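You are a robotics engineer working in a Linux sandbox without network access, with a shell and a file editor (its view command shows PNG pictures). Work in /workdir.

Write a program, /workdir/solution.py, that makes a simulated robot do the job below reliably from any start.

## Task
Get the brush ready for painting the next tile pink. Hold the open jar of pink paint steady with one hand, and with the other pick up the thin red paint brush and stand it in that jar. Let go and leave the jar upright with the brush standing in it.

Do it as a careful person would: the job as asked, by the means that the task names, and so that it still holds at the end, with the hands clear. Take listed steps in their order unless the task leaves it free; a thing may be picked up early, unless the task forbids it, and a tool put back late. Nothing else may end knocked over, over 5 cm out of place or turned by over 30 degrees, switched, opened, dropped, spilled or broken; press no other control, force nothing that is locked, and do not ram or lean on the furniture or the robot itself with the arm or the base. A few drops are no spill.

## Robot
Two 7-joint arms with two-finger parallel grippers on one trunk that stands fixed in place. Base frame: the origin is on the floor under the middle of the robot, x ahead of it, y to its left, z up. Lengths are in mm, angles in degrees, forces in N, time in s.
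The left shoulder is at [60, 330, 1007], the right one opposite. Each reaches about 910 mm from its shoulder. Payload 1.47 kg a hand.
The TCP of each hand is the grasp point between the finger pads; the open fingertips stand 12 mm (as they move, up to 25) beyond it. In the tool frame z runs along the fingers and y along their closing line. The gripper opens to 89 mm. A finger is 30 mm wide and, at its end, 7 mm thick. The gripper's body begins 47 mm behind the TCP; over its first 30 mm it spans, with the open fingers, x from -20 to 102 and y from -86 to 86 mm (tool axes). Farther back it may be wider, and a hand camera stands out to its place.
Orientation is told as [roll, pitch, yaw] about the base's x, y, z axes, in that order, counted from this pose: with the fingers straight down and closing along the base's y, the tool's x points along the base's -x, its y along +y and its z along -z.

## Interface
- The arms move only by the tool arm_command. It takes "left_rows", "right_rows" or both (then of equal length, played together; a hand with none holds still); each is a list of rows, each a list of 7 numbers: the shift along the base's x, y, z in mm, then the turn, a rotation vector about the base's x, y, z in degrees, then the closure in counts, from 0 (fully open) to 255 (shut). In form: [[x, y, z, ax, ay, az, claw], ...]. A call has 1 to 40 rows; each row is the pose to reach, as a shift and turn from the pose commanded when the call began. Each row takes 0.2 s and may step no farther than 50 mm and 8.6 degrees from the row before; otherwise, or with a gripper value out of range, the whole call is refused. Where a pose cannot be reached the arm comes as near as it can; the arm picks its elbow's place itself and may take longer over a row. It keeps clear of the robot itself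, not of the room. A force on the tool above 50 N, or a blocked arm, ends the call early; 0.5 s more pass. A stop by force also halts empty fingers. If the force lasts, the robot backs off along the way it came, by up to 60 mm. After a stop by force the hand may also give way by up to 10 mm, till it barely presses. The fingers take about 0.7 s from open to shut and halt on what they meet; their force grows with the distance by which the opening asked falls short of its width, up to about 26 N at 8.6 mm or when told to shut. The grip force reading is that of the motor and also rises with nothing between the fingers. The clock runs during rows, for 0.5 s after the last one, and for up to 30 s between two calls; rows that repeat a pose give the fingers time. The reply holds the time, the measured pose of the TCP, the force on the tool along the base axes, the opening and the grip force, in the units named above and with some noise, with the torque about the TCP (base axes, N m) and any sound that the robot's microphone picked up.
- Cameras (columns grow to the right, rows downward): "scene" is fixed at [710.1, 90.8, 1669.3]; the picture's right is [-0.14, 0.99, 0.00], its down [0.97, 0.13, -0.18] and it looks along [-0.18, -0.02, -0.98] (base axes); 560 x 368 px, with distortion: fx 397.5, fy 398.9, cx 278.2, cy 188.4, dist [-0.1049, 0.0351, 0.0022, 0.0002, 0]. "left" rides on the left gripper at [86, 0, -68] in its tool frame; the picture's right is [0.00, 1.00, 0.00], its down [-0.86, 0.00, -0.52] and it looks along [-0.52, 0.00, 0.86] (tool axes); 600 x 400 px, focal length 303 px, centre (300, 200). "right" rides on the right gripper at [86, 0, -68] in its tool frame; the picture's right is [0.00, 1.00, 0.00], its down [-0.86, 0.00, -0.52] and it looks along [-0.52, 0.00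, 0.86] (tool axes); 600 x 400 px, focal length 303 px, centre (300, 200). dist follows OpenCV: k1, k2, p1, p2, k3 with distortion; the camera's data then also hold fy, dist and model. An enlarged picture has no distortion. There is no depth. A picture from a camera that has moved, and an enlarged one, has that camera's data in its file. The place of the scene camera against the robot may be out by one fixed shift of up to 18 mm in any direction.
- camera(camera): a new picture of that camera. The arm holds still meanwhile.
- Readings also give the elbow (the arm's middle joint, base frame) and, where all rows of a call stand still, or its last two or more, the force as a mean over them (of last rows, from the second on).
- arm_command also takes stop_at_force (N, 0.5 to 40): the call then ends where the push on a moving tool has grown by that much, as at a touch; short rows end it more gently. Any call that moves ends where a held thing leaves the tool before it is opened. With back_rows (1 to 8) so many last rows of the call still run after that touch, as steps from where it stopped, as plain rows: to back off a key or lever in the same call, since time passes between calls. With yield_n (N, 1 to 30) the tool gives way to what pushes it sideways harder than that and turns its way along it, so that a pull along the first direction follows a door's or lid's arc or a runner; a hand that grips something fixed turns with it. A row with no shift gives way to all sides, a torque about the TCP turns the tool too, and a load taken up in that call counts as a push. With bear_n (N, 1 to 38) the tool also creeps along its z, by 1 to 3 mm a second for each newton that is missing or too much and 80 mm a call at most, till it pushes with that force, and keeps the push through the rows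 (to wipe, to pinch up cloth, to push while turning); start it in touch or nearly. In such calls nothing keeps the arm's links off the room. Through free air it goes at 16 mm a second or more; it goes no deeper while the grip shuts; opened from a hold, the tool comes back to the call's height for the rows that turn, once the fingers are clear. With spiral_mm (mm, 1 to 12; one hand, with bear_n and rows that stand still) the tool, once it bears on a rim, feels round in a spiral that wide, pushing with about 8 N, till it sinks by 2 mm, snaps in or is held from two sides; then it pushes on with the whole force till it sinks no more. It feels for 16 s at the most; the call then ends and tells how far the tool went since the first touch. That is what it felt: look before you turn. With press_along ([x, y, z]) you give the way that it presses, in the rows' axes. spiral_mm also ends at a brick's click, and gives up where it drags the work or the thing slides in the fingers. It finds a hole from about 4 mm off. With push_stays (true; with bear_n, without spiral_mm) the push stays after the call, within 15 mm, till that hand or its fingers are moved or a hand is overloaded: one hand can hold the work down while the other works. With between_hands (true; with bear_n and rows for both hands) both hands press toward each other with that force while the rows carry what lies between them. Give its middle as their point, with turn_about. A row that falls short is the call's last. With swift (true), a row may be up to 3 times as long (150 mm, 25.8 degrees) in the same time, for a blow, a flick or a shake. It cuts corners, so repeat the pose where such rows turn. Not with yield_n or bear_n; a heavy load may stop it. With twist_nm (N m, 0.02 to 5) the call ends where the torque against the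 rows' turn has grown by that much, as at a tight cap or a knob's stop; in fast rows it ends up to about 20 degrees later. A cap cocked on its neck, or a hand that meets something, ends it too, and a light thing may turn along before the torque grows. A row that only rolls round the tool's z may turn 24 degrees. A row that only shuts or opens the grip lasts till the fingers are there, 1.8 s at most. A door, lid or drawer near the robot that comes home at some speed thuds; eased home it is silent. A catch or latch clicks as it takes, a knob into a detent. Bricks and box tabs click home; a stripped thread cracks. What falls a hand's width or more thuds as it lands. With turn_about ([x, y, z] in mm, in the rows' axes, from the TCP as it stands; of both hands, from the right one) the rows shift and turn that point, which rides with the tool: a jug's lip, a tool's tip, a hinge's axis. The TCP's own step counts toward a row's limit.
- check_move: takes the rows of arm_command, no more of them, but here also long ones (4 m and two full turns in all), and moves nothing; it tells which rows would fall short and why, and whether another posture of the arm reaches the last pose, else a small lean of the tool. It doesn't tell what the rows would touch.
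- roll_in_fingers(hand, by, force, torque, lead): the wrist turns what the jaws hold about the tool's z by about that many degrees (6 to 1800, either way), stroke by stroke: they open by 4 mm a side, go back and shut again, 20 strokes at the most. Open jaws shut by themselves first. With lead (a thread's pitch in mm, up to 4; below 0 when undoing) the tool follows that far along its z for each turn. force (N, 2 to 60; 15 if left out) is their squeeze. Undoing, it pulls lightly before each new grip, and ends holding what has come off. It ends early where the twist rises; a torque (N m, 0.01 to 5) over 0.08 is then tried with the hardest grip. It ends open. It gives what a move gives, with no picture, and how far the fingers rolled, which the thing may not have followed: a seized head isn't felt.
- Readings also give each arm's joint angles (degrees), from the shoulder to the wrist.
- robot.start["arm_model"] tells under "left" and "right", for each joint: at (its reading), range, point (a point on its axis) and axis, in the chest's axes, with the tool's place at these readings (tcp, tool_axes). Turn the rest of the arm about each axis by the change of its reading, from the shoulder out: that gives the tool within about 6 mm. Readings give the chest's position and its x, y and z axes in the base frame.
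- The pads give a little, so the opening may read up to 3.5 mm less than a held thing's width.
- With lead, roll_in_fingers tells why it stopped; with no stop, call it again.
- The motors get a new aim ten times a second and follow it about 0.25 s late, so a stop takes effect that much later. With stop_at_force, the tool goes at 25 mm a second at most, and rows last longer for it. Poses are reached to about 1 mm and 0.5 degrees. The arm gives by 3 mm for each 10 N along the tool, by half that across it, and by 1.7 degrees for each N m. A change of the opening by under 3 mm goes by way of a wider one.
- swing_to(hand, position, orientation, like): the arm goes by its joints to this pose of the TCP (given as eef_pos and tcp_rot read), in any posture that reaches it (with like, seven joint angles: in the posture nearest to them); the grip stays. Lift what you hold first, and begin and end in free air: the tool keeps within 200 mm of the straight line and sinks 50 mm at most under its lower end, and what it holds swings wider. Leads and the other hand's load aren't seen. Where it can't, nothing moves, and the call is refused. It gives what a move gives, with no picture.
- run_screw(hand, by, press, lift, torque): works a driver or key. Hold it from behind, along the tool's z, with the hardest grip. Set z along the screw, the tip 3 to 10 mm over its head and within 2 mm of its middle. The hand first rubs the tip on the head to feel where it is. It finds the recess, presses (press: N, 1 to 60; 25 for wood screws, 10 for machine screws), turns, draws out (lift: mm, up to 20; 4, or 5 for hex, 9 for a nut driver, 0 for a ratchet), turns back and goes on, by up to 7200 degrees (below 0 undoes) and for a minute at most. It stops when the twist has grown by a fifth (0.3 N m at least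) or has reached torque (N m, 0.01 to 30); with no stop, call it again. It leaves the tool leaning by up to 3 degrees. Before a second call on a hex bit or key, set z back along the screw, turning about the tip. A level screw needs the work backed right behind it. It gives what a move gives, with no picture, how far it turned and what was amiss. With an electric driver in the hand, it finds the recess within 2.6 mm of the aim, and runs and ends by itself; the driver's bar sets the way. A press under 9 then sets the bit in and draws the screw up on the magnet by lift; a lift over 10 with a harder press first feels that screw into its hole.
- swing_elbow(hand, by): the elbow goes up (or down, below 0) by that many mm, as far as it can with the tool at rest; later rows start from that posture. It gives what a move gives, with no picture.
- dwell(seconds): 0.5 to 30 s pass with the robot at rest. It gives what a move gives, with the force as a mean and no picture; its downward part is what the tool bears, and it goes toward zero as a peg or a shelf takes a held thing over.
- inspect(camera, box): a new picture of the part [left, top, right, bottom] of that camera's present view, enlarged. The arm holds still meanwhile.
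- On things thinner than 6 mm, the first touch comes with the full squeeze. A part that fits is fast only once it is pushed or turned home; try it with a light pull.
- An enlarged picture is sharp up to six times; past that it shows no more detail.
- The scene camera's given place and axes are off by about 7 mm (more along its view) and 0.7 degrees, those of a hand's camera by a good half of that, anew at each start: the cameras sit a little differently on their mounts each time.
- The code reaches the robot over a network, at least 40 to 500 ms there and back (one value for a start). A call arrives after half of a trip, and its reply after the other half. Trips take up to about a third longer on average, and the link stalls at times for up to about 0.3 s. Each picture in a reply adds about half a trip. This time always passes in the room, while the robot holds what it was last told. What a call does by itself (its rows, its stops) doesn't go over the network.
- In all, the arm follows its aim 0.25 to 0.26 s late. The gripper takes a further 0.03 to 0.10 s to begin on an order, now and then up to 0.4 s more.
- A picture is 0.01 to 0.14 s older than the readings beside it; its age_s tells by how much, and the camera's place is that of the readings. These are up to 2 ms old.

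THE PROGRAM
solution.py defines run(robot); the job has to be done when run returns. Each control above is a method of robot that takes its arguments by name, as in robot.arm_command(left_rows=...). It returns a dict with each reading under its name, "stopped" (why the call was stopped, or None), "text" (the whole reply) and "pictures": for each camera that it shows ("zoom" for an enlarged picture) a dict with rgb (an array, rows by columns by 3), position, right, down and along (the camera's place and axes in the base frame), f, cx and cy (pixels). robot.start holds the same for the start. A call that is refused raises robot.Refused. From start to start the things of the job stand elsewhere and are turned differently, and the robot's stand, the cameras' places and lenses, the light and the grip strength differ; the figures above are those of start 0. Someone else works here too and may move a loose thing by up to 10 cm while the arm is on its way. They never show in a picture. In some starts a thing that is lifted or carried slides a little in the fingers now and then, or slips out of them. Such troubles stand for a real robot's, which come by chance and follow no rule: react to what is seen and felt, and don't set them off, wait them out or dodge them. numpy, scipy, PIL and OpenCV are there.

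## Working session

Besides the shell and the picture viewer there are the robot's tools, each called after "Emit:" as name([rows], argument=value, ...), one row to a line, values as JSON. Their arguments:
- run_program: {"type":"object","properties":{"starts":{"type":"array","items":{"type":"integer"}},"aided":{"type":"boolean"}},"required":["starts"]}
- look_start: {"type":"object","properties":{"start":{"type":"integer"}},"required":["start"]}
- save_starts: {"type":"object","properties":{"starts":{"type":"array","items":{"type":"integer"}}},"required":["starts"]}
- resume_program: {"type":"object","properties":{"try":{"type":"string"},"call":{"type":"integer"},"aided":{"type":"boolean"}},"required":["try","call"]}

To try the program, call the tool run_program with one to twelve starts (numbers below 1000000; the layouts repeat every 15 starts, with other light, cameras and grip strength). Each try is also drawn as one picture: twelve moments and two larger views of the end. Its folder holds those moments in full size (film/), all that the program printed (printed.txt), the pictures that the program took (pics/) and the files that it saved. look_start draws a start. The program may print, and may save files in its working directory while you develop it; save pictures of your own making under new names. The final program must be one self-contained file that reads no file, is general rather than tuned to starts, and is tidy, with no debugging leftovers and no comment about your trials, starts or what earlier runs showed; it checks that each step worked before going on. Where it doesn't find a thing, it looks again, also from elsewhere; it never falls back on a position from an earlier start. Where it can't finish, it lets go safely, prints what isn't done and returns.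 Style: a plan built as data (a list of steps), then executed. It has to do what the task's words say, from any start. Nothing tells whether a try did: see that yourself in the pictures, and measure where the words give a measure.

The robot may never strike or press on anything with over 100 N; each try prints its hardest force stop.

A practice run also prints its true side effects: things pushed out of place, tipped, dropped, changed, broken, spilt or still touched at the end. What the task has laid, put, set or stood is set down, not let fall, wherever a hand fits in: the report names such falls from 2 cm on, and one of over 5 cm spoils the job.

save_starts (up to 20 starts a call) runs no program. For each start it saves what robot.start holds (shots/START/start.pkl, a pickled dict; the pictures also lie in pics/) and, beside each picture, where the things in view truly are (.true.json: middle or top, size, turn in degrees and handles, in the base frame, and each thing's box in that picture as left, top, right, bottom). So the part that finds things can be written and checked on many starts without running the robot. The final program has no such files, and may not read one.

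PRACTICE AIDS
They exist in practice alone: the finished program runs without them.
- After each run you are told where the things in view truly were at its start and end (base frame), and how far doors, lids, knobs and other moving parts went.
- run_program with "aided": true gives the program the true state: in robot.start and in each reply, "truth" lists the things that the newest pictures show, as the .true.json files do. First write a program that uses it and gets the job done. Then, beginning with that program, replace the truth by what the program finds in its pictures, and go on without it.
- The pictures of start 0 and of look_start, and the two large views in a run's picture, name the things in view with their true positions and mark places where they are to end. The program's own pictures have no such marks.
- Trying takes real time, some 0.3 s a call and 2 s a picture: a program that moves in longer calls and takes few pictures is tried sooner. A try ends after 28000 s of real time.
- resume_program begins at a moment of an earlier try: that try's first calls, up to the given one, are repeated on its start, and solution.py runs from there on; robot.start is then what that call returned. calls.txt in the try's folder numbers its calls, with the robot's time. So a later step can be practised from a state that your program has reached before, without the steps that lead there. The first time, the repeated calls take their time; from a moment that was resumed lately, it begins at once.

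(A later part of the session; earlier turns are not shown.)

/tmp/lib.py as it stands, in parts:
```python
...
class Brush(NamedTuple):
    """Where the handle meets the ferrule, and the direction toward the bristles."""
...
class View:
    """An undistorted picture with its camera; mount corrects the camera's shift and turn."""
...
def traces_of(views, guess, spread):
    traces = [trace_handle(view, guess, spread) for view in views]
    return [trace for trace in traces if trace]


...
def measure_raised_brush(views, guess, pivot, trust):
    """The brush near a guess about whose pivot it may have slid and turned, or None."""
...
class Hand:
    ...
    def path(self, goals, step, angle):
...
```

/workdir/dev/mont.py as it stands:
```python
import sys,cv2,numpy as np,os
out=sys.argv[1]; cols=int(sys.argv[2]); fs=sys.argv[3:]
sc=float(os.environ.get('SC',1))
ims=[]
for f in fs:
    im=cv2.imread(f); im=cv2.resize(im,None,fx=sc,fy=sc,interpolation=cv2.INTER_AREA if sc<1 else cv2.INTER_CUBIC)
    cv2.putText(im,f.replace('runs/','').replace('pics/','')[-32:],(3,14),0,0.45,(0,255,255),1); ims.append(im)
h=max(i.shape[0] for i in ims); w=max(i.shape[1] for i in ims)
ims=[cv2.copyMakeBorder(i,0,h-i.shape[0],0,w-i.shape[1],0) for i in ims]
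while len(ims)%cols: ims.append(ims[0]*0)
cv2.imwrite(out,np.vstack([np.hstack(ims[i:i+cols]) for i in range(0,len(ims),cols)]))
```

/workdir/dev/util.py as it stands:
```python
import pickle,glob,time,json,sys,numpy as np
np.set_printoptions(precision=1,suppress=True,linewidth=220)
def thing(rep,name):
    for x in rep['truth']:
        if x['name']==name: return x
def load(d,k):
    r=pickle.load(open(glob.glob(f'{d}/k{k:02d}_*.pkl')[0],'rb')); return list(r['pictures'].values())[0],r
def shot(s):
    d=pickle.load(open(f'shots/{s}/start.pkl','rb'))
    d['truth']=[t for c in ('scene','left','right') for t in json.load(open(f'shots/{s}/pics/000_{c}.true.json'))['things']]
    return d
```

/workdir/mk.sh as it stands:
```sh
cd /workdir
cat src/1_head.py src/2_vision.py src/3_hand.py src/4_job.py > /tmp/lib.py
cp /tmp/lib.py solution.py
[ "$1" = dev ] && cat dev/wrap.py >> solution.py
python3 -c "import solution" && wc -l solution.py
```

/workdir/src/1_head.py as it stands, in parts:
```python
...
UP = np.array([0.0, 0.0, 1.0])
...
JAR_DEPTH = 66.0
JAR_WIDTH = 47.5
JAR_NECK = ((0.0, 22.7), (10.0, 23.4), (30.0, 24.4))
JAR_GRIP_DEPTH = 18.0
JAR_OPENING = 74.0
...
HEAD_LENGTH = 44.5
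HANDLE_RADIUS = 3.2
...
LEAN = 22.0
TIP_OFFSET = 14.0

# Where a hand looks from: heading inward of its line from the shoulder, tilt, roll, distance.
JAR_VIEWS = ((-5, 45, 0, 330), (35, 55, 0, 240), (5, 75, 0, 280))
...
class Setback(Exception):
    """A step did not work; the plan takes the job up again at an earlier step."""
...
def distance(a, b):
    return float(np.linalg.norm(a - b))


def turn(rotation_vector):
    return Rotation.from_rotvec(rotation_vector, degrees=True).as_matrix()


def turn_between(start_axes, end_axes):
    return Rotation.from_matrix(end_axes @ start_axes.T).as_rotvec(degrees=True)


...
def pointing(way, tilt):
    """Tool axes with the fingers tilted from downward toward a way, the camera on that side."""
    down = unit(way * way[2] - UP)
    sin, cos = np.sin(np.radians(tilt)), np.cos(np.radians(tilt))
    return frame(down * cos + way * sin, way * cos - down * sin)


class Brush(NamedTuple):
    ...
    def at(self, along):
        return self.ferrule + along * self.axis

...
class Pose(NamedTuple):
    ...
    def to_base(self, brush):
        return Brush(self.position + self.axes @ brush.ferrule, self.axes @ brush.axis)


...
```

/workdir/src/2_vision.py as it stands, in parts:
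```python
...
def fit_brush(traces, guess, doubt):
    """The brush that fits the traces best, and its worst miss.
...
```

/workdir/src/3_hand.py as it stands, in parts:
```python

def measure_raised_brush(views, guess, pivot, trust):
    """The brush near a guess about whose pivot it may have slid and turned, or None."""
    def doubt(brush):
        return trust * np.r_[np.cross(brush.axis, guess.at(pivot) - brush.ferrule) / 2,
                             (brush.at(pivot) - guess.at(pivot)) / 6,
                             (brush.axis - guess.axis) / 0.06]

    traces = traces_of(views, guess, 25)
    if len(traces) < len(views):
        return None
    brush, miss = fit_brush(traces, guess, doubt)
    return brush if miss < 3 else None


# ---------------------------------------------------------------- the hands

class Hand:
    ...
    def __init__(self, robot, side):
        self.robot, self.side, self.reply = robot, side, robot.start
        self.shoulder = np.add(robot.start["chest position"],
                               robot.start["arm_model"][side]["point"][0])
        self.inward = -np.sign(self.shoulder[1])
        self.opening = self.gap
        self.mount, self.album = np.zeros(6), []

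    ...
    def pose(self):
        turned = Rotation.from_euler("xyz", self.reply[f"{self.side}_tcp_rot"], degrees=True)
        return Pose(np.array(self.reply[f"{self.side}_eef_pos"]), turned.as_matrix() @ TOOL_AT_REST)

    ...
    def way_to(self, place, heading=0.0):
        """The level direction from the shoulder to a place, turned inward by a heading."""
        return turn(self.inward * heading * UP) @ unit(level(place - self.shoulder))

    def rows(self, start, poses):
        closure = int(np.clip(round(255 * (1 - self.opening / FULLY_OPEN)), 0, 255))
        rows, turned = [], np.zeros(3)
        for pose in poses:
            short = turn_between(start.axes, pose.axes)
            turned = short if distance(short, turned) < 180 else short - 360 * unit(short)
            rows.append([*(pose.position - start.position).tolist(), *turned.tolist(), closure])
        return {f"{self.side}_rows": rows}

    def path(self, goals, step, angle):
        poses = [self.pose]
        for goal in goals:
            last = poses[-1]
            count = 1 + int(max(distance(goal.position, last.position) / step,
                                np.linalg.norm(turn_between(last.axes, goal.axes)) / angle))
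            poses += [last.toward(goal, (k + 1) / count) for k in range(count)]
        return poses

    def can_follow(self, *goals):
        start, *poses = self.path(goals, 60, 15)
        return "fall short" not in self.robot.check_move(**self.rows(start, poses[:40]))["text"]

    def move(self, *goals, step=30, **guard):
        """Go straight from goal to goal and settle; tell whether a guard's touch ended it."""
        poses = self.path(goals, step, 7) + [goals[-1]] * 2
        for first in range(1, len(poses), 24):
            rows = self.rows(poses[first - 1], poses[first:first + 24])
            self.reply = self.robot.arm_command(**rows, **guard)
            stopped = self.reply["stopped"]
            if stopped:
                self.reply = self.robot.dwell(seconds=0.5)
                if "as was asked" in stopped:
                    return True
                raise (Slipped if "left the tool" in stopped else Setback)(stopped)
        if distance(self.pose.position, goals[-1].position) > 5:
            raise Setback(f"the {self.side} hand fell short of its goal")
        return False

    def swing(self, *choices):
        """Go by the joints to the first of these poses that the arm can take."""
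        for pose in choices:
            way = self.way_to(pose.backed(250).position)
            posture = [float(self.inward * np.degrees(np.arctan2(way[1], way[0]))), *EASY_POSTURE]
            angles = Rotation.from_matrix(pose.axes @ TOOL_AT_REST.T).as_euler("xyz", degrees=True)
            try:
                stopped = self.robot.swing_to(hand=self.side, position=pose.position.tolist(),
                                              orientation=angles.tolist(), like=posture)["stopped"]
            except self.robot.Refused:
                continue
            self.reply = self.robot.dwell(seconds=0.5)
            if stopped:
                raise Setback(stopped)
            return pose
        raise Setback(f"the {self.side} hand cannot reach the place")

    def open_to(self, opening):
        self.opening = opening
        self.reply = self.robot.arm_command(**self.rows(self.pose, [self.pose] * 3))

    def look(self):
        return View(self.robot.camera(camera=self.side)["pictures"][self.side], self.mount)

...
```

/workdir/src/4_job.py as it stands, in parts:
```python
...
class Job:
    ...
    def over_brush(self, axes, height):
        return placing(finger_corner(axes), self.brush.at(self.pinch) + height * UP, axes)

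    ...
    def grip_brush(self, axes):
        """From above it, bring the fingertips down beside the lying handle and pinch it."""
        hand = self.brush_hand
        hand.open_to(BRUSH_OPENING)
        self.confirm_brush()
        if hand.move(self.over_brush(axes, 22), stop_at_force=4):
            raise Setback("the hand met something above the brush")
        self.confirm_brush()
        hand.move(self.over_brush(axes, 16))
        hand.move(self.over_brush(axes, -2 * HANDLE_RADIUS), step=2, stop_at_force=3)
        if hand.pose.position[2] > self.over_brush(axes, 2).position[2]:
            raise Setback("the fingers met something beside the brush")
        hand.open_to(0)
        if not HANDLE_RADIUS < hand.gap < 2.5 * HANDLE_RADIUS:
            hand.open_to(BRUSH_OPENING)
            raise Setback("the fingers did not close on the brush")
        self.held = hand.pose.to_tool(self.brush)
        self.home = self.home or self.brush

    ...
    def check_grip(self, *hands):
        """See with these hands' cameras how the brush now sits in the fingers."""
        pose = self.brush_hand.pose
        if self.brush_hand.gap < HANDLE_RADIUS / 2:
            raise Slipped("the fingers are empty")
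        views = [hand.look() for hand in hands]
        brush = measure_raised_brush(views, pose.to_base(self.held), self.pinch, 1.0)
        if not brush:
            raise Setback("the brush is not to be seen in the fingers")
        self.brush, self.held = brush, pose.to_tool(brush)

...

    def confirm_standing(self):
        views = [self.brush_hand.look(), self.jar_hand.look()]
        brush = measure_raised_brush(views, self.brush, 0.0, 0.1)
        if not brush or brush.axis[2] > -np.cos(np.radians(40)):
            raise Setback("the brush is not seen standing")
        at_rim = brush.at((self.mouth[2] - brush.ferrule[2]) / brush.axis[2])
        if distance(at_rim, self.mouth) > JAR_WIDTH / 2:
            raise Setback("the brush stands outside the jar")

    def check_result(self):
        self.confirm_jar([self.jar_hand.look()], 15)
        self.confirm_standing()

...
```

```bash
cd /workdir && cut -c1-230 runs/005_start1/log.txt | head -105; grep '<<' runs/005_start[67]/log.txt | cut -c10-250
```

```text
>> find_jar
1 camera camera=left ('p', [779.0, 120.0, 754.0], -119.0, 0) ('f', [545.0, -126.0, 723.0], -43.0, 90)
2 swing_to hand=left position=[674.1 132.5 983.9] orientation=[  0.   45.  167.9] | t 4.3 [674.2, 132.9, 983.6] F [-0.3, 0.7, 0.2] gap 88.6 q [ 40  13 -23 121  -6   2  13] 
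4 camera camera=left ('p', [779.0, 120.0, 754.0], -119.0, 0) ('f', [545.0, -126.0, 723.0], -43.0, 90)
5 swing_to hand=left position=[708.1 184.9 882.5] orientation=[  0.   55.  127.9] | t 8.8 [708.2, 184.6, 882.4] F [-0.5, 0.9, 0.6] gap 88.6 q [-50  56  65 113  -2   5 -64] 
7 camera camera=left ('p', [779.0, 120.0, 754.0], -119.0, 0) ('f', [545.0, -126.0, 723.0], -43.0, 90)
8 swing_to hand=left position=[624.3 169.9 873.6] orientation=[  0.   75.  157.9] | t 12.8 [624.4, 170.3, 873.8] F [0.1, 0.1, 1.7] gap 88.6 q [-12  42  25 137 -10 -68 -17] 
10 camera camera=left ('p', [779.0, 120.0, 754.0], -119.0, 0) ('f', [545.0, -126.0, 723.0], -43.0, 90)
<< find_jar mouth [778.1 120.9 790.1] JERR [-0.9  0.9  1.6]
>> hold_jar
11 arm_command left_rows=3x[ 0.  0.  0.  0.  0.  0. 43.] | t 17.3 [624.4, 170.3, 873.7] F [0.3, -0.4, 0.0] gap 74.1 q [-12  42  25 137 -10 -68 -17] 
12 check_move left_rows=6x[ 156.1  -51.2 -102.1   -2.5   -4.6  -14.1   43. ] every row is in reach
13 arm_command left_rows=5x[ 54.4  23.4 -29.9  -2.5  -4.6 -14.1  43. ] | t 19.3 [680.7, 191.9, 844.8] F [-0.9, -0.7, -0.1] gap 74.1 q [-22  58  22 115 -46 -60  -6] 
14 camera camera=left ('p', [779.0, 120.0, 754.0], -119.0, 0) ('f', [545.0, -126.0, 723.0], -43.0, 90)
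15 arm_command left_rows=5x[ 33.8 -24.4 -58.8   0.2  -0.1   0.   43. ] stop_at_force=4 | t 23.8 [711.9, 168.7, 784.1] F [0.0, -1.2, 0.6] gap 74.1 q [-17  71  22 100 -46 -58  -8] 
16 camera camera=left ('p', [779.0, 120.0, 754.0], -119.0, 0) ('f', [545.0, -126.0, 723.0], -43.0, 90)
17 arm_command left_rows=5x[ 62.5 -44.8 -11.4  -0.2   0.3   0.1  43. ] stop_at_force=3 | t 29.7 [773.3, 123.0, 772.8] F [-0.1, -0.2, 0.4] gap 74.1 q [-12  81  25  79 -47 -48  -3] 
18 camera camera=left ('p', [779.0, 120.0, 754.0], -119.0, 0) ('f', [545.0, -126.0, 723.0], -43.0, 90)
19 arm_command left_rows=3x[  0.   0.   0.   0.   0.   0. 105.] | t 31.7 [773.3, 123.0, 772.9] F [0.1, -0.1, 1.0] gap 52.1 q [-12  81  25  79 -47 -48  -3] 
20 arm_command left_rows=3x[  0.   0.   0.   0.   0.   0. 136.] | t 33.2 [773.4, 123.1, 773.0] F [-0.4, 0.1, 0.5] gap 46.7 q [-12  81  25  79 -47 -48  -3] 
<< hold_jar mouth [777.7 120.  789.8] JERR [-1.3 -0.   1.3]
>> find_brush
21 camera camera=right ('p', [779.0, 119.0, 754.0], -119.0, 0) ('f', [545.0, -126.0, 723.0], -43.0, 90)
22 swing_to hand=right position=[ 556.1 -219.6  963.9] orientation=[ -15.5   14.5 -178.5] | t 37.7 [555.9, -219.5, 964.1] F [-0.1, -0.1, 0.6] gap 88.6 q [ 38  -3 -29 126  18  42  -7] 
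24 camera camera=right ('p', [779.0, 119.0, 754.0], -119.0, 0) ('f', [545.0, -126.0, 723.0], -43.0, 90)
25 swing_to hand=right position=[ 467.9 -161.3  898.3] orientation=[  16.5   24.1 -102.6] | t 41.2 [467.4, -160.6, 898.2] F [0.7, -0.8, 0.6] gap 88.6 q [ 64 -17 -46 154  -2  12 -56] 
27 camera camera=right ('p', [779.0, 119.0, 754.0], -119.0, 0) ('f', [545.0, -126.0, 723.0], -43.0, 90)
28 swing_to hand=right position=[ 462.6 -198.4  913.1] orientation=[   0.    40.  -144.5] | t 44.5 [462.9, -199.2, 913.0] F [0.2, 0.0, -0.4] gap 88.6 q [ 53 -22 -32 162  42  -2 -59] 
30 camera camera=right ('p', [779.0, 119.0, 754.0], -119.0, 0) ('f', [545.0, -126.0, 723.0], -43.0, 90)
<< find_brush mouth [777.7 120.  789.8] brush [ 543.9 -124.   724.7] hdg 47.2 tilt 89.8 JERR [-1.3  1.   1.3] BERR [-1.1  2.   1.7]
>> pick_up_brush
31 swing_to hand=right position=[ 508.4 -162.3  842.8] orientation=[   0.    45.2 -132.8] | t 50.1 [508.9, -162.6, 843.5] F [0.0, -0.5, -0.1] gap 88.6 q [-51  24  52 150 -48 -22  -4] 
33 check_move right_rows=25x[150.  189.1  56.4 -96.7 -83.3  88.4   1. ] every row is in reach
>> grip_brush
34 arm_command right_rows=3x[  0.   0.   0.   0.   0.   0. 221.] | t 53.5 [508.7, -162.3, 843.0] F [-0.2, -0.5, 0.2] gap 11.4 q [-51  25  51 150 -48 -22  -4] 
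>> confirm_brush
35 camera camera=right ('p', [779.0, 119.0, 754.0], -119.0, 0) ('f', [545.0, -126.0, 723.0], -43.0, 90)
<< confirm_brush mouth [777.7 120.  789.8] brush [ 543.2 -125.3  724.2] hdg 47.1 tilt 89.8 JERR [-1.3  1.   1.3] BERR [-1.8  0.7  1.2]
36 arm_command right_rows=5x[ -1.   -1.2 -68.7   0.2   0.1   0.  221. ] stop_at_force=4 | t 59.3 [509.2, -164.5, 776.4] F [0.0, 0.8, 1.4] gap 11.4 q [-33  35  34 149 -35 -32 -20] 
>> confirm_brush
37 camera camera=right ('p', [779.0, 119.0, 755.0], -119.0, 0) ('f', [545.0, -126.0, 723.0], -43.0, 90)
<< confirm_brush mouth [777.7 120.  789.8] brush [ 543.4 -125.2  724.1] hdg 47.1 tilt 89.8 JERR [-1.3  1.   0.3] BERR [-1.6  0.8  1.1]
38 arm_command right_rows=3x[ -1.3   1.1  -8.2  -0.2  -0.2   0.  221. ] | t 63.0 [508.3, -163.9, 767.0] F [-0.1, -0.1, 0.4] gap 11.4 q [-30  36  32 149 -33 -33 -22] 
39 arm_command right_rows=13x[ -0.4   0.5 -21.2   0.2   0.1   0.  221. ] stop_at_force=3 | t 66.2 [505.7, -163.2, 748.4] F [-0.1, 0.0, 0.0] gap 11.3 q [-28  40  30 148 -32 -36 -25] stopped in row 11 (right hand): the force on the 
41 arm_command right_rows=3x[  0.   0.   0.   0.   0.   0. 255.] | t 68.9 [505.7, -161.9, 748.5] F [-0.1, -0.6, 0.1] gap 5.6 q [-28  40  30 148 -32 -36 -25] 
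<< grip_brush mouth [777.7 120.  789.8] brush [ 543.4 -125.2  724.1] hdg 47.1 tilt 89.8 held [ 91.3   3.2 126.4] [71.  0. 71.] JERR [-1.3  1.   0.3] BERR [-1.6  0.8  1.1]
42 arm_command right_rows=5x[  0.   0.  35.   0.   0.   0. 255.] | t 70.7 [505.6, -162.5, 784.5] F [0.4, 0.2, -0.3] gap 5.6 q [-34  33  35 150 -36 -31 -19] 
>> check_grip
43 camera camera=right ('p', [779.0, 119.0, 755.0], -119.0, 0) ('f', [543.0, -124.0, 759.0], -45.0, 90)
<< check_grip mouth [777.7 120.  789.8] brush [ 541.9 -123.6  760.4] hdg 45.3 tilt 89.6 held [ 92.2   3.9 126.3] [71.  3. 70.] JERR [-1.3  1.   0.3] BERR [-1.1  0.4  1.4]
<< pick_up_brush mouth [777.7 120.  789.8] brush [ 541.9 -123.6  760.4] hdg 45.3 tilt 89.6 held [ 92.2   3.9 126.3] [71.  3. 70.] JERR [-1.3  1.   0.3] BERR [-1.1  0.4  1.4]
>> carry_brush
44 check_move right_rows=24x[152.9 189.7 115.7 -98.7 -84.8  90.2 255. ] every row is in reach
45 arm_command right_rows=24x[ 76.8 -29.4 119.4 -86.1 -73.9  78.7 255. ] | t 76.9 [583.4, -192.8, 903.6] F [0.0, -0.4, 0.8] gap 5.6 q [   4   18   -4  146  -35  -47 -137] 
46 arm_command right_rows=5x[  3.6   3.1  16.5 -12.6 -10.9  11.6 255. ] | t 78.7 [586.7, -188.8, 920.4] F [-0.4, 0.2, -1.0] gap 5.6 q [   5   19   -7  144  -41  -50 -152] 
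>> check_grip
47 camera camera=right ('p', [779.0, 119.0, 755.0], -119.0, 0) ('f', [619.0, -162.0, 878.0], 127.0, 158)
<< check_grip mouth [777.7 120.  789.8] brush [ 617.7 -162.1  880. ] hdg 62.1 tilt 157.3 held [ 90.2   6.  126.4] [70.  4. 71.] JERR [-1.3  1.   0.3] BERR [-1.3 -0.1  2. ]
48 arm_command right_rows=10x[ 88.8 120.4  29.4  -0.6   0.3   0.  255. ] | t 81.7 [674.3, -67.8, 949.3] F [0.0, 0.0, 0.8] gap 5.6 q [  17   26   -2  121  -28  -33 -150] 
>> check_grip
49 camera camera=right ('p', [779.0, 119.0, 755.0], -119.0, 0) ('f', [706.0, -42.0, 907.0], 127.0, 158)
<< check_grip mouth [777.7 120.  789.8] brush [705.3 -41.8 908.4] hdg 61.4 tilt 158.1 held [ 90.3   5.3 126.4] [70.  3. 71.] JERR [-1.3  1.   0.3] BERR [-0.7  0.2  1.4]
50 arm_command right_rows=9x[ 54.7 128.2   0.6   0.2   0.3  -0.2 255. ] | t 84.6 [730.8, 60.4, 948.0] F [-0.9, 0.4, -0.4] gap 5.6 q [  32   42   -6   95  -15  -20 -152] 
>> check_grip
51 camera camera=right ('p', [779.0, 119.0, 755.0], -119.0, 0) ('f', [763.0, 86.0, 906.0], 127.0, 158)
<< check_grip mouth [777.7 120.  789.8] brush [761.9  86.  907. ] hdg 61.4 tilt 158.2 held [ 90.3   4.9 126.4] [70.  3. 71.] JERR [-1.3  1.   0.3] BERR [-1.1  0.   1. ]
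<< carry_brush mouth [777.7 120.  789.8] brush [761.9  86.  907. ] hdg 61.4 tilt 158.2 held [ 90.3   4.9 126.4] [70.  3. 71.] JERR [-1.3  1.   0.3] BERR [-1.1  0.   1. ]
>> stand_brush
52 arm_command right_rows=6x[ -1.8   0.1 -17.1   0.3   0.1   0.1 255. ] stop_at_force=2.5 | t 86.9 [729.1, 60.1, 931.5] F [0.4, 0.0, 0.6] gap 5.6 q [  32   43   -6   96  -15  -22 -151] 
>> check_grip
53 camera camera=right ('p', [779.0, 119.0, 755.0], -119.0, 0) ('f', [761.0, 87.0, 889.0], 127.0, 158)
54 camera camera=left ('p', [779.0, 119.0, 755.0], -119.0, 0) ('f', [761.0, 87.0, 889.0], 127.0, 158)
<< check_grip mouth [777.7 120.  789.8] brush [760.3  86.5 889.6] hdg 62.1 tilt 157.9 held [ 90.5   5.  127.6] [70.  3. 71.] JERR [-1.3  1.   0.3] BERR [-0.7 -0.5  0.6]
55 arm_command right_rows=9x[  2.1   4.6 -30.6  -0.1  -0.    0.1 255. ] stop_at_force=2.5 | t 90.1 [730.4, 65.5, 902.5] F [-0.7, 0.3, 0.0] gap 5.6 q [  34   47   -8   94  -13  -24 -151] 
>> check_grip
56 camera camera=right ('p', [779.0, 119.0, 755.0], -119.0, 0) ('f', [762.0, 92.0, 860.0], 127.0, 158)
57 camera camera=left ('p', [779.0, 119.0, 755.0], -119.0, 0) ('f', [762.0, 92.0, 860.0], 127.0, 158)
<< check_grip mouth [777.7 120.  789.8] brush [761.7  92.6 860.3] hdg 62.5 tilt 158.1 held [ 91.    5.6 127.9] [70.  3. 71.] JERR [-1.3  1.   0.3] BERR [-0.3  0.6  0.3]
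58 arm_command right_rows=17x[  4.6   6.1 -42.4  -0.   -0.2   0.1 255. ] stop_at_force=2.5 | t 95.0 [735.0, 70.3, 861.1] F [-0.6, -0.1, 2.9] gap 5.6 q [  35   54  -10   90  -12  -27 -150] 
<< stand_brush mouth [777.7 120.  789.8] brush [766.5  97.5 819.1] hdg 62.2 tilt 157.8 held [ 91.    5.6 127.9] [70.  3. 71.] JERR [-1.3  1.   0.3] BERR [  4.5   5.5 -40.9]
>> release_brush
59 arm_command right_rows=3x[  0.   0.   0.   0.   0.   0. 221.] | t 96.5 [734.5, 70.2, 859.7] F [0.2, 0.4, -1.1] gap 12.0 q [  34   54   -9   90  -13  -28 -150] 
60 arm_command right_rows=3x[  0.   0.   0.   0.   0.   0. 186.] | t 98.1 [734.5, 70.3, 859.8] F [-0.3, 0.9, -0.1] gap 23.9 q [  34   54   -9   90  -13  -28 -150] 
61 arm_command right_rows=13x[-75.4 -47.2  45.6   0.    0.    0.  186. ] | t 101.4 [659.8, 23.2, 905.1] F [0.5, 0.6, 0.3] gap 23.9 q [  39   36  -13  116  -12  -36 -151] 
62 camera camera=right ('p', [779.0, 119.0, 755.0], -119.0, 0) ('f', [762.0, 95.0, 813.0], 130.0, 151)
63 camera camera=left ('p', [779.0, 119.0, 755.0], -119.0, 0) ('f', [762.0, 95.0, 813.0], 130.0, 151)
!! release_brush Setback('the brush is not seen standing')
<< release_brush mouth [777.7 120.  789.8] brush [766.5  97.5 819.1] hdg 62.2 tilt 157.8 JERR [-1.3  1.   0.3] BERR [4.5 2.5 6.1]
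>> find_brush
64 camera camera=right ('p', [779.0, 119.0, 755.0], -119.0, 0) ('f', [762.0, 95.0, 813.0], 130.0, 151)
65 camera camera=scene ('p', [779.0, 119.0, 755.0], -119.0, 0) ('f', [762.0, 95.0, 813.0], 130.0, 151)
66 swing_to hand=right position=[841.1  21.3 963.9] orientation=[ -15.5   14.5 -170. ] REFUSED it found no way there; nothing moved
67 swing_to hand=right position=[777.6   5.6 963.6] orientation=[ -17.2   28.9 -174.6] | t 108.6 [778.1, 5.6, 963.2] F [-0.5, 0.3, -0.1] gap 23.9 q [18 47  9 63  3 39 11] 
69 camera camera=right ('p', [779.0, 119.0, 755.0], -119.0, 0) ('f', [778.0, 90.0, 814.0], 125.0, 151)
70 swing_to hand=right position=[745.2  66.  898.3] orientation=[ 16.5  24.1 -94.2] | t 112.6 [745.4, 65.9, 897.6] F [0.0, -0.1, -1.3] gap 23.9 q [ 21  54  12  59   2  41 -58] 
72 camera camera=right ('p', [779.0, 119.0, 755.0], -119.0, 0) ('f', [769.0, 92.0, 813.0], 128.0, 151)
73 swing_to hand=right position=[745.5  28.5 913.1] orientation=[   0.    40.  -136.1] | t 115.8 [745.6, 28.3, 913.6] F [0.1, -0.4, -0.9] gap 23.9 q [ 10  44  21  82   0  18 -23] 
75 camera camera=right ('p', [779.0, 119.0, 755.0], -119.0, 0) ('f', [770.0, 92.0, 813.0], 127.0, 151)
76 swing_to hand=right position=[ 513.  -138.  1002.1] orientation=[   0.   30. -157.] | t 120.4 [512.8, -138.5, 1002.5] F [0.4, 1.0, 0.1] gap 23.9 q [ 23 -15   0 139   1  26  -1] 
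78 camera camera=right ('p', [779.0, 119.0, 755.0], -119.0, 0) ('f', [770.0, 91.0, 813.0], 127.0, 151)
79 swing_to hand=right position=[ 520.1 -114.  1002.1] orientation=[   0.    30.  -154.9] | t 123.7 [520.4, -113.9, 1002.3] F [-0.2, 0.4, 0.4] gap 23.9 q [ 24 -12   2 136   1  26   0] 
81 camera camera=right ('p', [779.0, 119.0, 755.0], -119.0, 0) ('f', [770.0, 92.0, 813.0], 127.0, 151)
82 swing_to hand=right position=[ 517.1 -302.  1002.1] orientation=[   0.    30.  -176.5] | t 128.2 [517.3, -301.6, 1001.8] F [0.6, -0.7, 0.2] gap 23.9 q [  4 -22   0 145   0  27   0] 
84 camera camera=right ('p', [779.0, 119.0, 755.0], -119.0, 0) ('f', [770.0, 92.0, 813.0], 127.0, 151)
85 swing_to hand=right position=[ 523.9   29.8 1002.1] orientation=[   0.    30.  -142.2] | t 132.1 [524.0, 31.8, 1001.5] F [-0.2, -0.1, 0.2] gap 23.9 q [ 32   3   7 119  -2  28   1] 
start6/log.txt:<< find_jar mouth [841.4 157.8 790.1] JERR [ 0.4  0.8 -0.4]
start6/log.txt:<< hold_jar mouth [841.  157.2 790.3] JERR [ 0.   0.2 -0.2]
start6/log.txt:<< find_brush mouth [841.  157.2 790.3] brush [580.2 -90.1 724.7] hdg 47.0 tilt 90.0 JERR [ 0.   0.2 -0.2] BERR [-0.8 -0.1  1.7]
start6/log.txt:<< confirm_brush mouth [841.  157.2 790.3] brush [580.  -90.3 725.1] hdg 47.0 tilt 90.0 JERR [ 0.   0.2 -0.2] BERR [-1.  -0.3  2.1]
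start6/log.txt:<< confirm_brush mouth [841.  157.2 790.3] brush [580.1 -90.3 725.2] hdg 47.0 tilt 90.0 JERR [ 0.   0.2 -0.2] BERR [-0.9 -0.3  2.2]
start6/log.txt:<< grip_brush mouth [841.  157.2 790.3] brush [580.1 -90.3 725.2] hdg 47.0 tilt 90.0 held [ 91.9  -0.1 124.6] [71.  0. 71.] JERR [ 0.   0.2 -0.2] BERR [-0.9 -0.3  2.2]
start6/log.txt:<< check_grip mouth [841.  157.2 790.3] brush [579.3 -89.6 760.7] hdg 46.7 tilt 89.8 held [ 92.3   0.4 124.6] [71.  1. 71.] JERR [ 0.   0.2 -0.2] BERR [-0.7  0.4  2.7]
start6/log.txt:<< pick_up_brush mouth [841.  157.2 790.3] brush [579.3 -89.6 760.7] hdg 46.7 tilt 89.8 held [ 92.3   0.4 124.6] [71.  1. 71.] JERR [ 0.   0.2 -0.2] BERR [-0.7  0.4  2.7]
start6/log.txt:<< check_grip mouth [841.  157.2 790.3] brush [ 655.7 -134.3  881.3] hdg 60.5 tilt 157.2 held [ 89.5   0.7 124.7] [70.  0. 71.] JERR [ 0.   0.2 -0.2] BERR [-1.3 -1.3  1.3]
start6/log.txt:<< check_grip mouth [841.  157.2 790.3] brush [763.7  -2.4 907.2] hdg 62.2 tilt 158.9 held [ 91.8  -0.1 124.6] [71. -0. 71.] JERR [ 0.   0.2 -0.2] BERR [-1.3 -1.4  1.2]
start6/log.txt:<< check_grip mouth [841.  157.2 790.3] brush [822.5 124.1 908.3] hdg 62.7 tilt 158.5 held [ 93.2  -0.1 124.5] [71. -0. 70.] JERR [ 0.   0.2 -0.2] BERR [-1.5 -0.9  1.3]
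start6/log.txt:<< carry_brush mouth [841.  157.2 790.3] brush [822.5 124.1 908.3] hdg 62.7 tilt 158.5 held [ 93.2  -0.1 124.5] [71. -0. 70.] JERR [ 0.   0.2 -0.2] BERR [-1.5 -0.9  1.3]
start6/log.txt:<< check_grip mouth [841.  157.2 790.3] brush [823.9 125.3 890.2] hdg 64.7 tilt 159.2 held [ 94.7   0.4 124.4] [73. -0. 68.] JERR [ 0.   0.2 -0.2] BERR [-0.1  0.3  0.2]
start6/log.txt:<< check_grip mouth [841.  157.2 790.3] brush [825.6 128.4 858.8] hdg 61.6 tilt 157.8 held [ 95.2   0.3 124.8] [73. -0. 68.] JERR [ 0.   0.2 -0.2] BERR [ 0.6  0.4 -0.2]
start6/log.txt:<< stand_brush mouth [841.  157.2 790.3] brush [829.4 136.  819.8] hdg 62.0 tilt 157.8 held [ 95.2   0.3 124.8] [73. -0. 68.] JERR [ 0.   0.2 -0.2] BERR [  4.4   8.  -39.2]
start6/log.txt:<< release_brush mouth [841.  157.2 790.3] brush [829.4 136.  819.8] hdg 62.0 tilt 157.8 JERR [ 0.   0.2 -0.2] BERR [4.4 3.  3.8]
start6/log.txt:<< release_jar mouth [841.  157.2 790.3] brush [829.4 136.  819.8] hdg 62.0 tilt 157.8 JERR [ 0.   0.2 -0.2] BERR [4.4 3.  3.8]
start6/log.txt:<< check_result mouth [841.  157.2 790.3] brush [829.4 136.  819.8] hdg 62.0 tilt 157.8 JERR [-1.  -0.8 -0.2] BERR [ 5.4 -3.   3.8]
start7/log.txt:<< find_jar mouth [832.9 172.  788.8] JERR [-0.1 -1.   0.3]
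start7/log.txt:<< hold_jar mouth [832.5 171.  788.8] JERR [-0.5 -2.   0.3]
start7/log.txt:<< find_brush mouth [832.5 171.  788.8] brush [579.8 -91.3 725.2] hdg 46.9 tilt 89.8 JERR [ 0.5 -0.   0.3] BERR [-1.2 -0.3  2.2]
start7/log.txt:<< confirm_brush mouth [832.5 171.  788.8] brush [579.3 -92.1 724.9] hdg 47.0 tilt 89.8 JERR [ 0.5 -0.   0.3] BERR [-1.7 -1.1  1.9]
start7/log.txt:<< confirm_brush mouth [832.5 171.  788.8] brush [579.5 -91.8 725. ] hdg 46.9 tilt 89.8 JERR [ 0.5 -0.   0.3] BERR [-1.5 -0.8  2. ]
start7/log.txt:<< grip_brush mouth [832.5 171.  788.8] brush [579.5 -91.8 725. ] hdg 46.9 tilt 89.8 held [ 89.7  -0.1 124.4] [70.  0. 71.] JERR [ 0.5 -0.   0.3] BERR [-1.5 -0.8  2. ]
start7/log.txt:<< check_grip mouth [832.5 171.  788.8] brush [580.9 -91.5 759.6] hdg 47.6 tilt 89.5 held [ 90.7  -1.8 124.3] [71. -1. 71.] JERR [ 0.5 -0.   0.3] BERR [-0.1 -0.5  1.6]
start7/log.txt:<< pick_up_brush mouth [832.5 171.  788.8] brush [580.9 -91.5 759.6] hdg 47.6 tilt 89.5 held [ 90.7  -1.8 124.3] [71. -1. 71.] JERR [ 0.5 -0.   0.3] BERR [-0.1 -0.5  1.6]
start7/log.txt:<< check_grip mouth [832.5 171.  788.8] brush [ 653.6 -129.5  880.5] hdg 62.0 tilt 157.5 held [ 88.3  -1.1 124.5] [70. -1. 72.] JERR [ 0.5 -0.   0.3] BERR [-1.4 -0.5  1.5]
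start7/log.txt:<< check_grip mouth [832.5 171.  788.8] brush [763.6   6.1 910. ] hdg 62.5 tilt 158.2 held [ 88.3  -1.4 124.5] [70. -1. 72.] JERR [ 0.5 -0.   0.3] BERR [-1.4 -0.9  2. ]
start7/log.txt:<< check_grip mouth [832.5 171.  788.8] brush [811.5 138.5 906.3] hdg 63.3 tilt 158.0 held [ 88.8  -1.3 124.4] [70. -1. 71.] JERR [ 0.5 -0.   0.3] BERR [-1.5 -0.5  1.3]
start7/log.txt:<< carry_brush mouth [832.5 171.  788.8] brush [811.5 138.5 906.3] hdg 63.3 tilt 158.0 held [ 88.8  -1.3 124.4] [70. -1. 71.] JERR [ 0.5 -0.   0.3] BERR [-1.5 -0.5  1.3]
start7/log.txt:<< check_grip mouth [832.5 171.  788.8] brush [817.3 138.4 887.4] hdg 63.3 tilt 158.2 held [ 88.9  -1.5 125.8] [70. -1. 71.] JERR [ 0.5 -0.   0.3] BERR [-0.7 -0.6  0.4]
start7/log.txt:<< check_grip mouth [832.5 171.  788.8] brush [817.9 141.7 857.7] hdg 63.4 tilt 158.2 held [ 89.2  -1.1 125.9] [70. -1. 71.] JERR [ 0.5 -0.   0.3] BERR [-0.1 -0.3  0.7]
start7/log.txt:<< stand_brush mouth [832.5 171.  788.8] brush [822.3 149.5 819.5] hdg 62.1 tilt 157.8 held [ 89.2  -1.1 125.9] [70. -1. 71.] JERR [ 0.5 -0.   0.3] BERR [  4.3   7.5 -37.5]
start7/log.txt:<< release_brush mouth [832.5 171.  788.8] brush [822.3 149.5 819.5] hdg 62.1 tilt 157.8 JERR [ 0.5 -0.   0.3] BERR [5.3 3.5 5.5]
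start7/log.txt:<< release_jar mouth [832.5 171.  788.8] brush [822.3 149.5 819.5] hdg 62.1 tilt 157.8 JERR [ 0.5 -0.   0.3] BERR [5.3 3.5 5.5]
start7/log.txt:<< check_result mouth [832.5 171.  788.8] brush [822.3 149.5 819.5] hdg 62.1 tilt 157.8 JERR [ 0.5 -0.   0.3] BERR [5.3 3.5 5.5]
```

```bash
cd /workdir && cat >> dev/util.py <<'E'
def pic(d,n):
    import cv2
    f=glob.glob(f'{d}/pics/{n:03d}_*.png')[0]; p=json.load(open(f[:-4]+'.json'))
    p={k:np.array(v) if isinstance(v,list) else v for k,v in p.items()}; p['rgb']=cv2.imread(f)[...,::-1].copy(); return p
E
ls runs/005_start1/pics | grep png | head -30 | tr '\n' ' '; SC=1 python3 dev/mont.py v/a.png 2 runs/005_start1/pics/06[23]*.png runs/005_start1/pics/037*.png runs/005_start1/pics/054*.png
cat > /tmp/t2.py <<'E'
import sys; sys.path[:0]=['/tmp','dev']
from lib import *; from util import *
d='runs/005_start1'; m=pickle.load(open(d+'/mounts.pkl','rb')); print(m)
def B(mid,h,t):
    h,t=np.radians([h,t]); a=np.array([np.cos(h)*np.sin(t),np.sin(h)*np.sin(t),np.cos(t)]); return Brush(np.array(mid)+57*a,a)
g=B([766.5,97.5,819.1],62.2,157.8)
vs=[View(pic(d,62),m['right']),View(pic(d,63),m['left'])]
for t in traces_of(vs,g,25): print(t)
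print(measure_raised_brush(vs,g,0,0.1))
E
python3 /tmp/t2.py
```

```text
000_left.png 000_right.png 000_scene.png 001_left.png 005_left.png 008_left.png 012_left.png 017_left.png 019_left.png 022_left.png 025_right.png 029_right.png 032_right.png 036_right.png 042_right.png 045_right.png 052_right.png 058_right.png 060_right.png 063_right.png 065_right.png 066_left.png 069_right.png 070_left.png 076_right.png 078_left.png 079_right.png 080_scene.png 085_right.png 088_right.png {'left': array([3.2, 0.5, 8. , 0.1, 0.6, 0. ]), 'right': array([ 1.5,  0.6, -1.8,  0.6,  0.4,  0.3])}[ WARN:0@0.026] global loadsave.cpp:275 findDecoder imread_('runs/005_start1/pics/037*.png'): can't open/read file: check file path/integrity
Traceback (most recent call last):
  File "/workdir/dev/mont.py", line 6, in <module>
    im=cv2.imread(f); im=cv2.resize(im,None,fx=sc,fy=sc,interpolation=cv2.INTER_AREA if sc<1 else cv2.INTER_CUBIC)
                         ~~~~~~~~~~^^^^^^^^^^^^^^^^^^^^^^^^^^^^^^^^^^^^^^^^^^^^^^^^^^^^^^^^^^^^^^^^^^^^^^^^^^^^^^^
cv2.error: OpenCV(4.12.0) /io/opencv/modules/imgproc/src/resize.cpp:4208: error: (-215:Assertion failed) !ssize.empty() in function 'resize'

Traceback (most recent call last):
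  File "/tmp/t2.py", line 7, in <module>
    vs=[View(pic(d,62),m['right']),View(pic(d,63),m['left'])]
             ~~~^^^^^^
  File "/workdir/dev/util.py", line 14, in pic
    f=glob.glob(f'{d}/pics/{n:03d}_*.png')[0]; p=json.load(open(f[:-4]+'.json'))
      ~~~~~~~~~~~~~~~~~~~~~~~~~~~~~~~~~~~~^^^
IndexError: list index out of range
```

View /workdir/v/a.png

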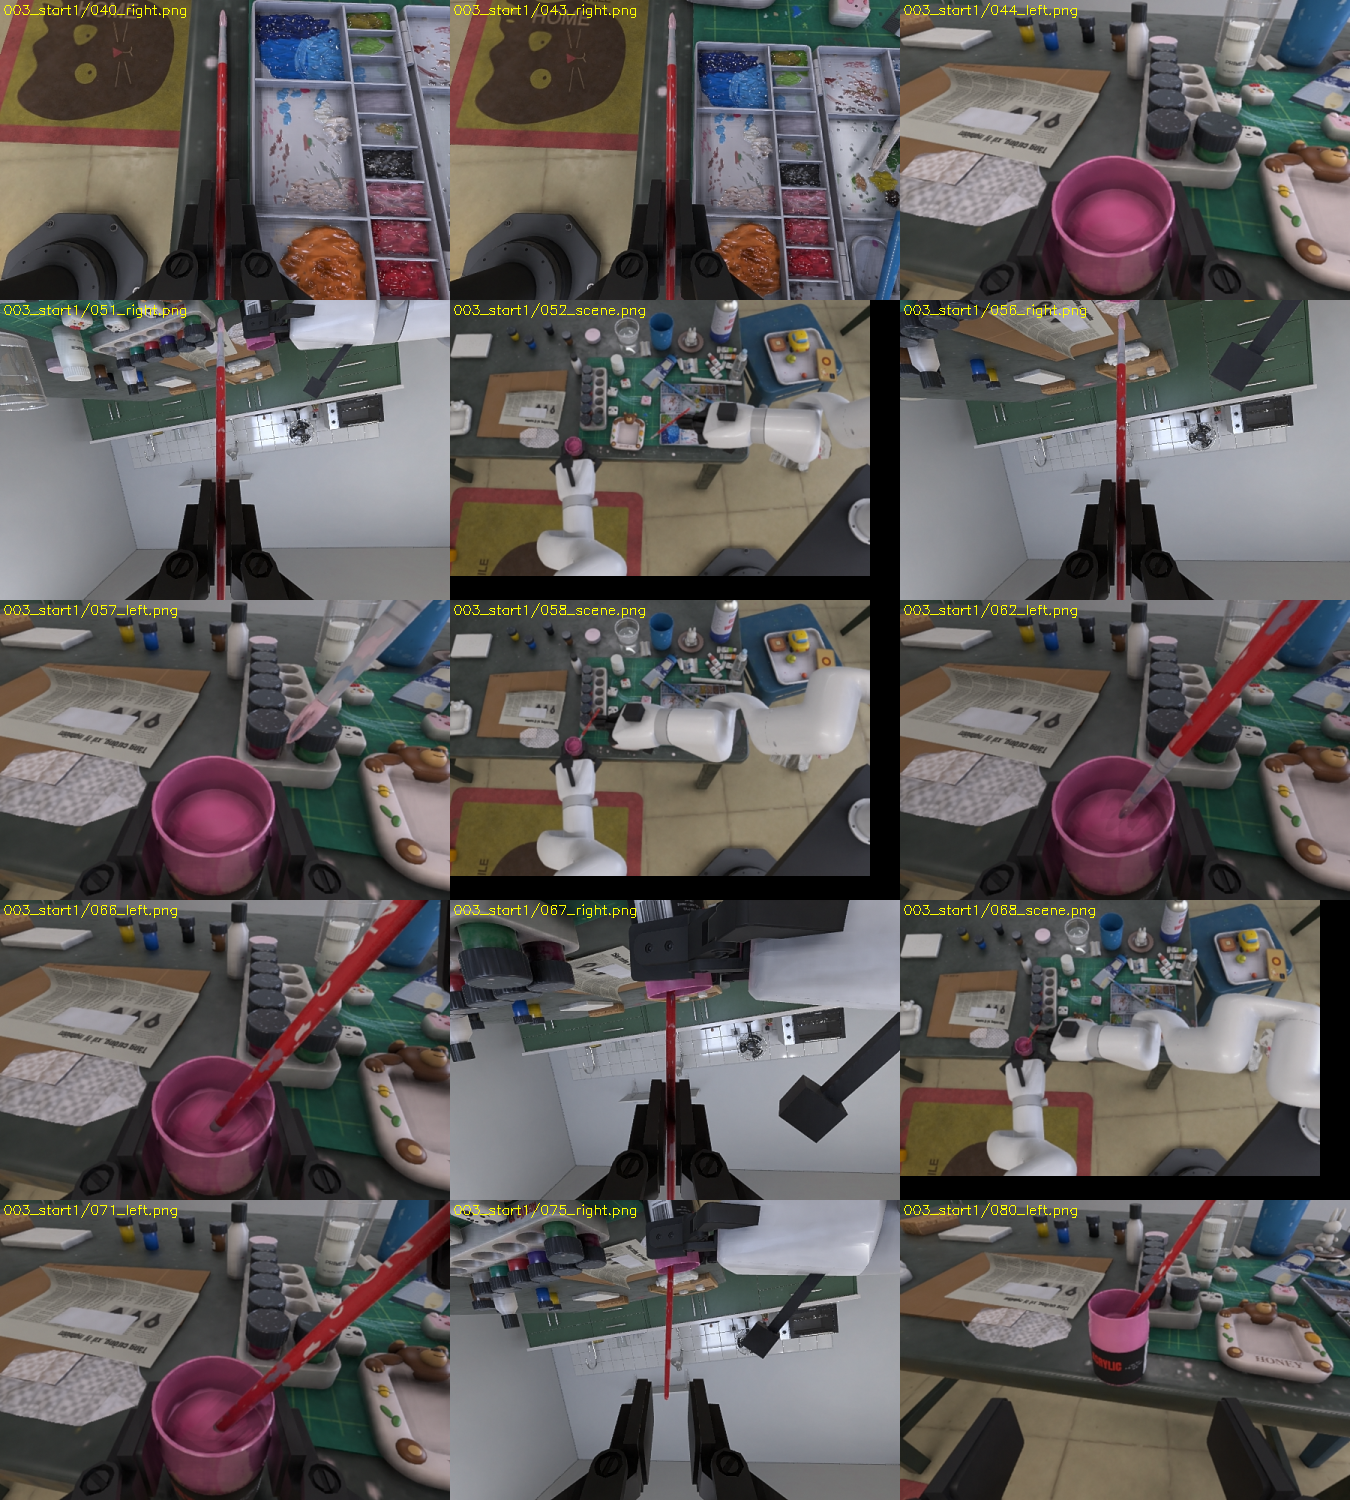

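```bash
cd /workdir && cat >> dev/util.py <<'E'
def picfile(d,n):
    calls=[int(l.split()[0]) for l in open(d+'/log.txt') if l.split()[1:2] in(['camera'],['inspect'])]
    fs=[f for f in sorted(glob.glob(d+'/pics/*.png')) if '/000_' not in f]
    return fs[calls.index(n)]
def pic(d,n):
    import cv2
    f=picfile(d,n); p=json.load(open(f[:-4]+'.json'))
    p={k:np.array(v) if isinstance(v,list) else v for k,v in p.items()}; p['rgb']=cv2.imread(f)[...,::-1].copy(); return p
E
cat > dev/show.py <<'E'
import sys,os; sys.path[:0]=['dev']
from util import *
fs=[]
for a in sys.argv[2:]:
    if a.isdigit(): fs.append(picfile(d,int(a)))
    elif a.endswith('png'): fs.append(a)
    else: d='runs/'+a
os.system(f"python3 dev/mont.py v/a.png {sys.argv[1]} "+' '.join(fs))
E
python3 /tmp/t2.py
```

```text
{'left': array([3.2, 0.5, 8. , 0.1, 0.6, 0. ]), 'right': array([ 1.5,  0.6, -1.8,  0.6,  0.4,  0.3])}
Trace(eye=array([562.9, -11.7, 862.9]), rays=array([[ 0.9,  0.4,  0.2],
       [ 0.8,  0.5, -0.3]]), length=130.0, widening=2.375, shows_ferrule=True)
Trace(eye=array([733.9, 148.4, 863.5]), rays=array([[ 0.2, -1. , -0.1],
       [ 0.4, -0.3, -0.9]]), length=104.5, widening=3.75, shows_ferrule=False)
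None
```

```bash
cd /workdir && python3 - <<'E'
s=open('src/3_hand.py').read()
a=s.index('def measure_raised_brush'); b=s.index('# ---------------------------------------------------------------- the hands')
s='\n'+s[b:]
v=open('src/2_vision.py').read().rstrip('\n')+'''


def measure_held_brush(views, guess, pinch):
    """The held brush, which may have slid and turned at the pinch since the guess, or None."""
    def doubt(brush):
        return np.r_[np.cross(brush.axis, guess.at(pinch) - brush.ferrule) / 2,
                     (brush.at(pinch) - guess.at(pinch)) / 6, (brush.axis - guess.axis) / 0.06]

    traces = traces_of(views, guess, 25)
    if not traces:
        return None
    brush, miss = fit_brush(traces, guess, doubt)
    return brush if miss < 3 else None


def measure_standing_brush(views, mouth, way):
    """The brush that leans in the jar, sought first with its tip toward a way, or None."""
    for heading in sorted(range(-150, 181, 30), key=abs):
        toward = turn(heading * UP) @ way
        axis = pointing(toward, RESTING_LEAN)[:, 2]
        tip = mouth - JAR_DEPTH * UP + JAR_INNER_RADIUS * toward
        guess = Brush(tip - HEAD_LENGTH * axis, axis)
        traces = [trace._replace(shows_ferrule=False) for trace in traces_of(views, guess, 25)
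                  if trace.length > 30]
        if len(traces) >= 2:
            brush, _ = fit_brush(traces, guess, lambda brush, tip=tip: (brush.tip - tip) / 5)
            at_rim = brush.at((mouth[2] - brush.ferrule[2]) / brush.axis[2])
            if (distance(at_rim, mouth) < JAR_WIDTH / 2
                    and distance(brush.tip, mouth - JAR_DEPTH * UP) < JAR_WIDTH * 0.7):
                return brush
    return None

'''
open('src/2_vision.py','w').write(v)
s=s.replace("        self.opening = self.gap\n","        self.aim, self.opening = self.pose, self.gap\n")
s=s.replace("        poses = [self.pose]\n","        poses = [self.aim]\n")
a=s.index('    def move('); b=s.index('    def swing(')
s=s[:a]+'''    def settle(self, seconds):
        self.reply = self.robot.dwell(seconds=seconds)

    def touched(self):
        """Tell whether a guard's touch ended the last call; any other stop is a setback."""
        stopped = self.reply["stopped"]
        if stopped:
            self.settle(1.5)
            self.aim = self.pose
            if "as was asked" not in stopped:
                raise (Slipped if "left the tool" in stopped else Setback)(stopped)
        return bool(stopped)

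    def move(self, *goals, step=30, **guard):
        """Go straight from goal to goal and come to rest; tell whether a touch ended it."""
        poses = self.path(goals, step, 7)[1:] + [goals[-1]] * 3
        while poses:
            batch, poses = poses[:24], poses[24:]
            self.reply = self.robot.arm_command(**self.rows(batch), **guard)
            self.aim = batch[-1]
            if self.touched():
                return True
        if distance(self.pose.position, self.aim.position) > 6:
            raise Setback(f"the {self.side} hand fell short of its goal")
        return False

'''+s[b:]
s=s.replace('''                stopped = self.robot.swing_to(hand=self.side, position=pose.position.tolist(),
                                              orientation=angles.tolist(), like=posture)["stopped"]
''','''                self.reply = self.robot.swing_to(hand=self.side, position=pose.position.tolist(),
                                                 orientation=angles.tolist(), like=posture)
''')
s=s.replace('''            self.reply = self.robot.dwell(seconds=0.5)
            if stopped:
                raise Setback(stopped)
            return pose
''','''            self.aim = pose
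            self.touched()
            self.settle(0.5)
            return
''')
s=s.replace("def rows(self, start, poses):","def rows(self, poses):").replace("turn_between(start.axes, pose.axes)","turn_between(self.aim.axes, pose.axes)").replace("pose.position - start.position","pose.position - self.aim.position")
s=s.replace('''        start, *poses = self.path(goals, 60, 15)
        return "fall short" not in self.robot.check_move(**self.rows(start, poses[:40]))["text"]''','''        rows = self.rows(self.path(goals, 60, 15)[1:41])
        return "fall short" not in self.robot.check_move(**rows)["text"]''')
s=s.replace("self.rows(self.pose, [self.pose] * 3)","self.rows([self.aim] * 3)")
open('src/3_hand.py','w').write(s)

s=open('src/1_head.py').read()
s=s.replace("JAR_WIDTH = 47.5\n","JAR_WIDTH = 47.5\nJAR_INNER_RADIUS = 19.5\n").replace("TIP_OFFSET = 14.0\n","TIP_OFFSET = 14.0\nRESTING_LEAN = 29.0\n")
open('src/1_head.py','w').write(s)

s=open('src/4_job.py').read()
s=s.replace("measure_raised_brush(views, pose.to_base(self.held), self.pinch, 1.0)","measure_held_brush(views, pose.to_base(self.held), self.pinch)")
a=s.index('    def confirm_standing'); b=s.index('    def check_result')
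s=s[:a]+'''    def confirm_standing(self):
        views = [self.brush_hand.look(), self.jar_hand.look()]
        way = self.brush_hand.way_to(self.mouth, self.stance[0])
        self.brush = measure_standing_brush(views, self.mouth, way)
        if not self.brush:
            raise Setback("the brush is not seen standing in the jar")

'''+s[b:]
s=s.replace('''        hand.move(self.over_brush(axes, 16))
        hand.move(self.over_brush(axes, -2 * HANDLE_RADIUS), step=2, stop_at_force=3)
''','''        hand.move(self.over_brush(axes, 14), step=4, stop_at_force=3)
        hand.settle(1.0)
        hand.move(self.over_brush(axes, -2.5 * HANDLE_RADIUS), step=1.5, stop_at_force=3)
''')
open('src/4_job.py','w').write(s)
E
sh mk.sh dev; cat >> /tmp/t2.py <<'E'
E
sed -i 's/^print(measure_raised.*/b=measure_standing_brush(vs,np.array([777.7,120,789.8]),unit(level(g.axis))); print(b.middle,b.tip)/' /tmp/t2.py; python3 /tmp/t2.py | tail -1
```

```text
926 solution.py
[761.7  96.2 812.5] [789.6 138.  724.3]
```

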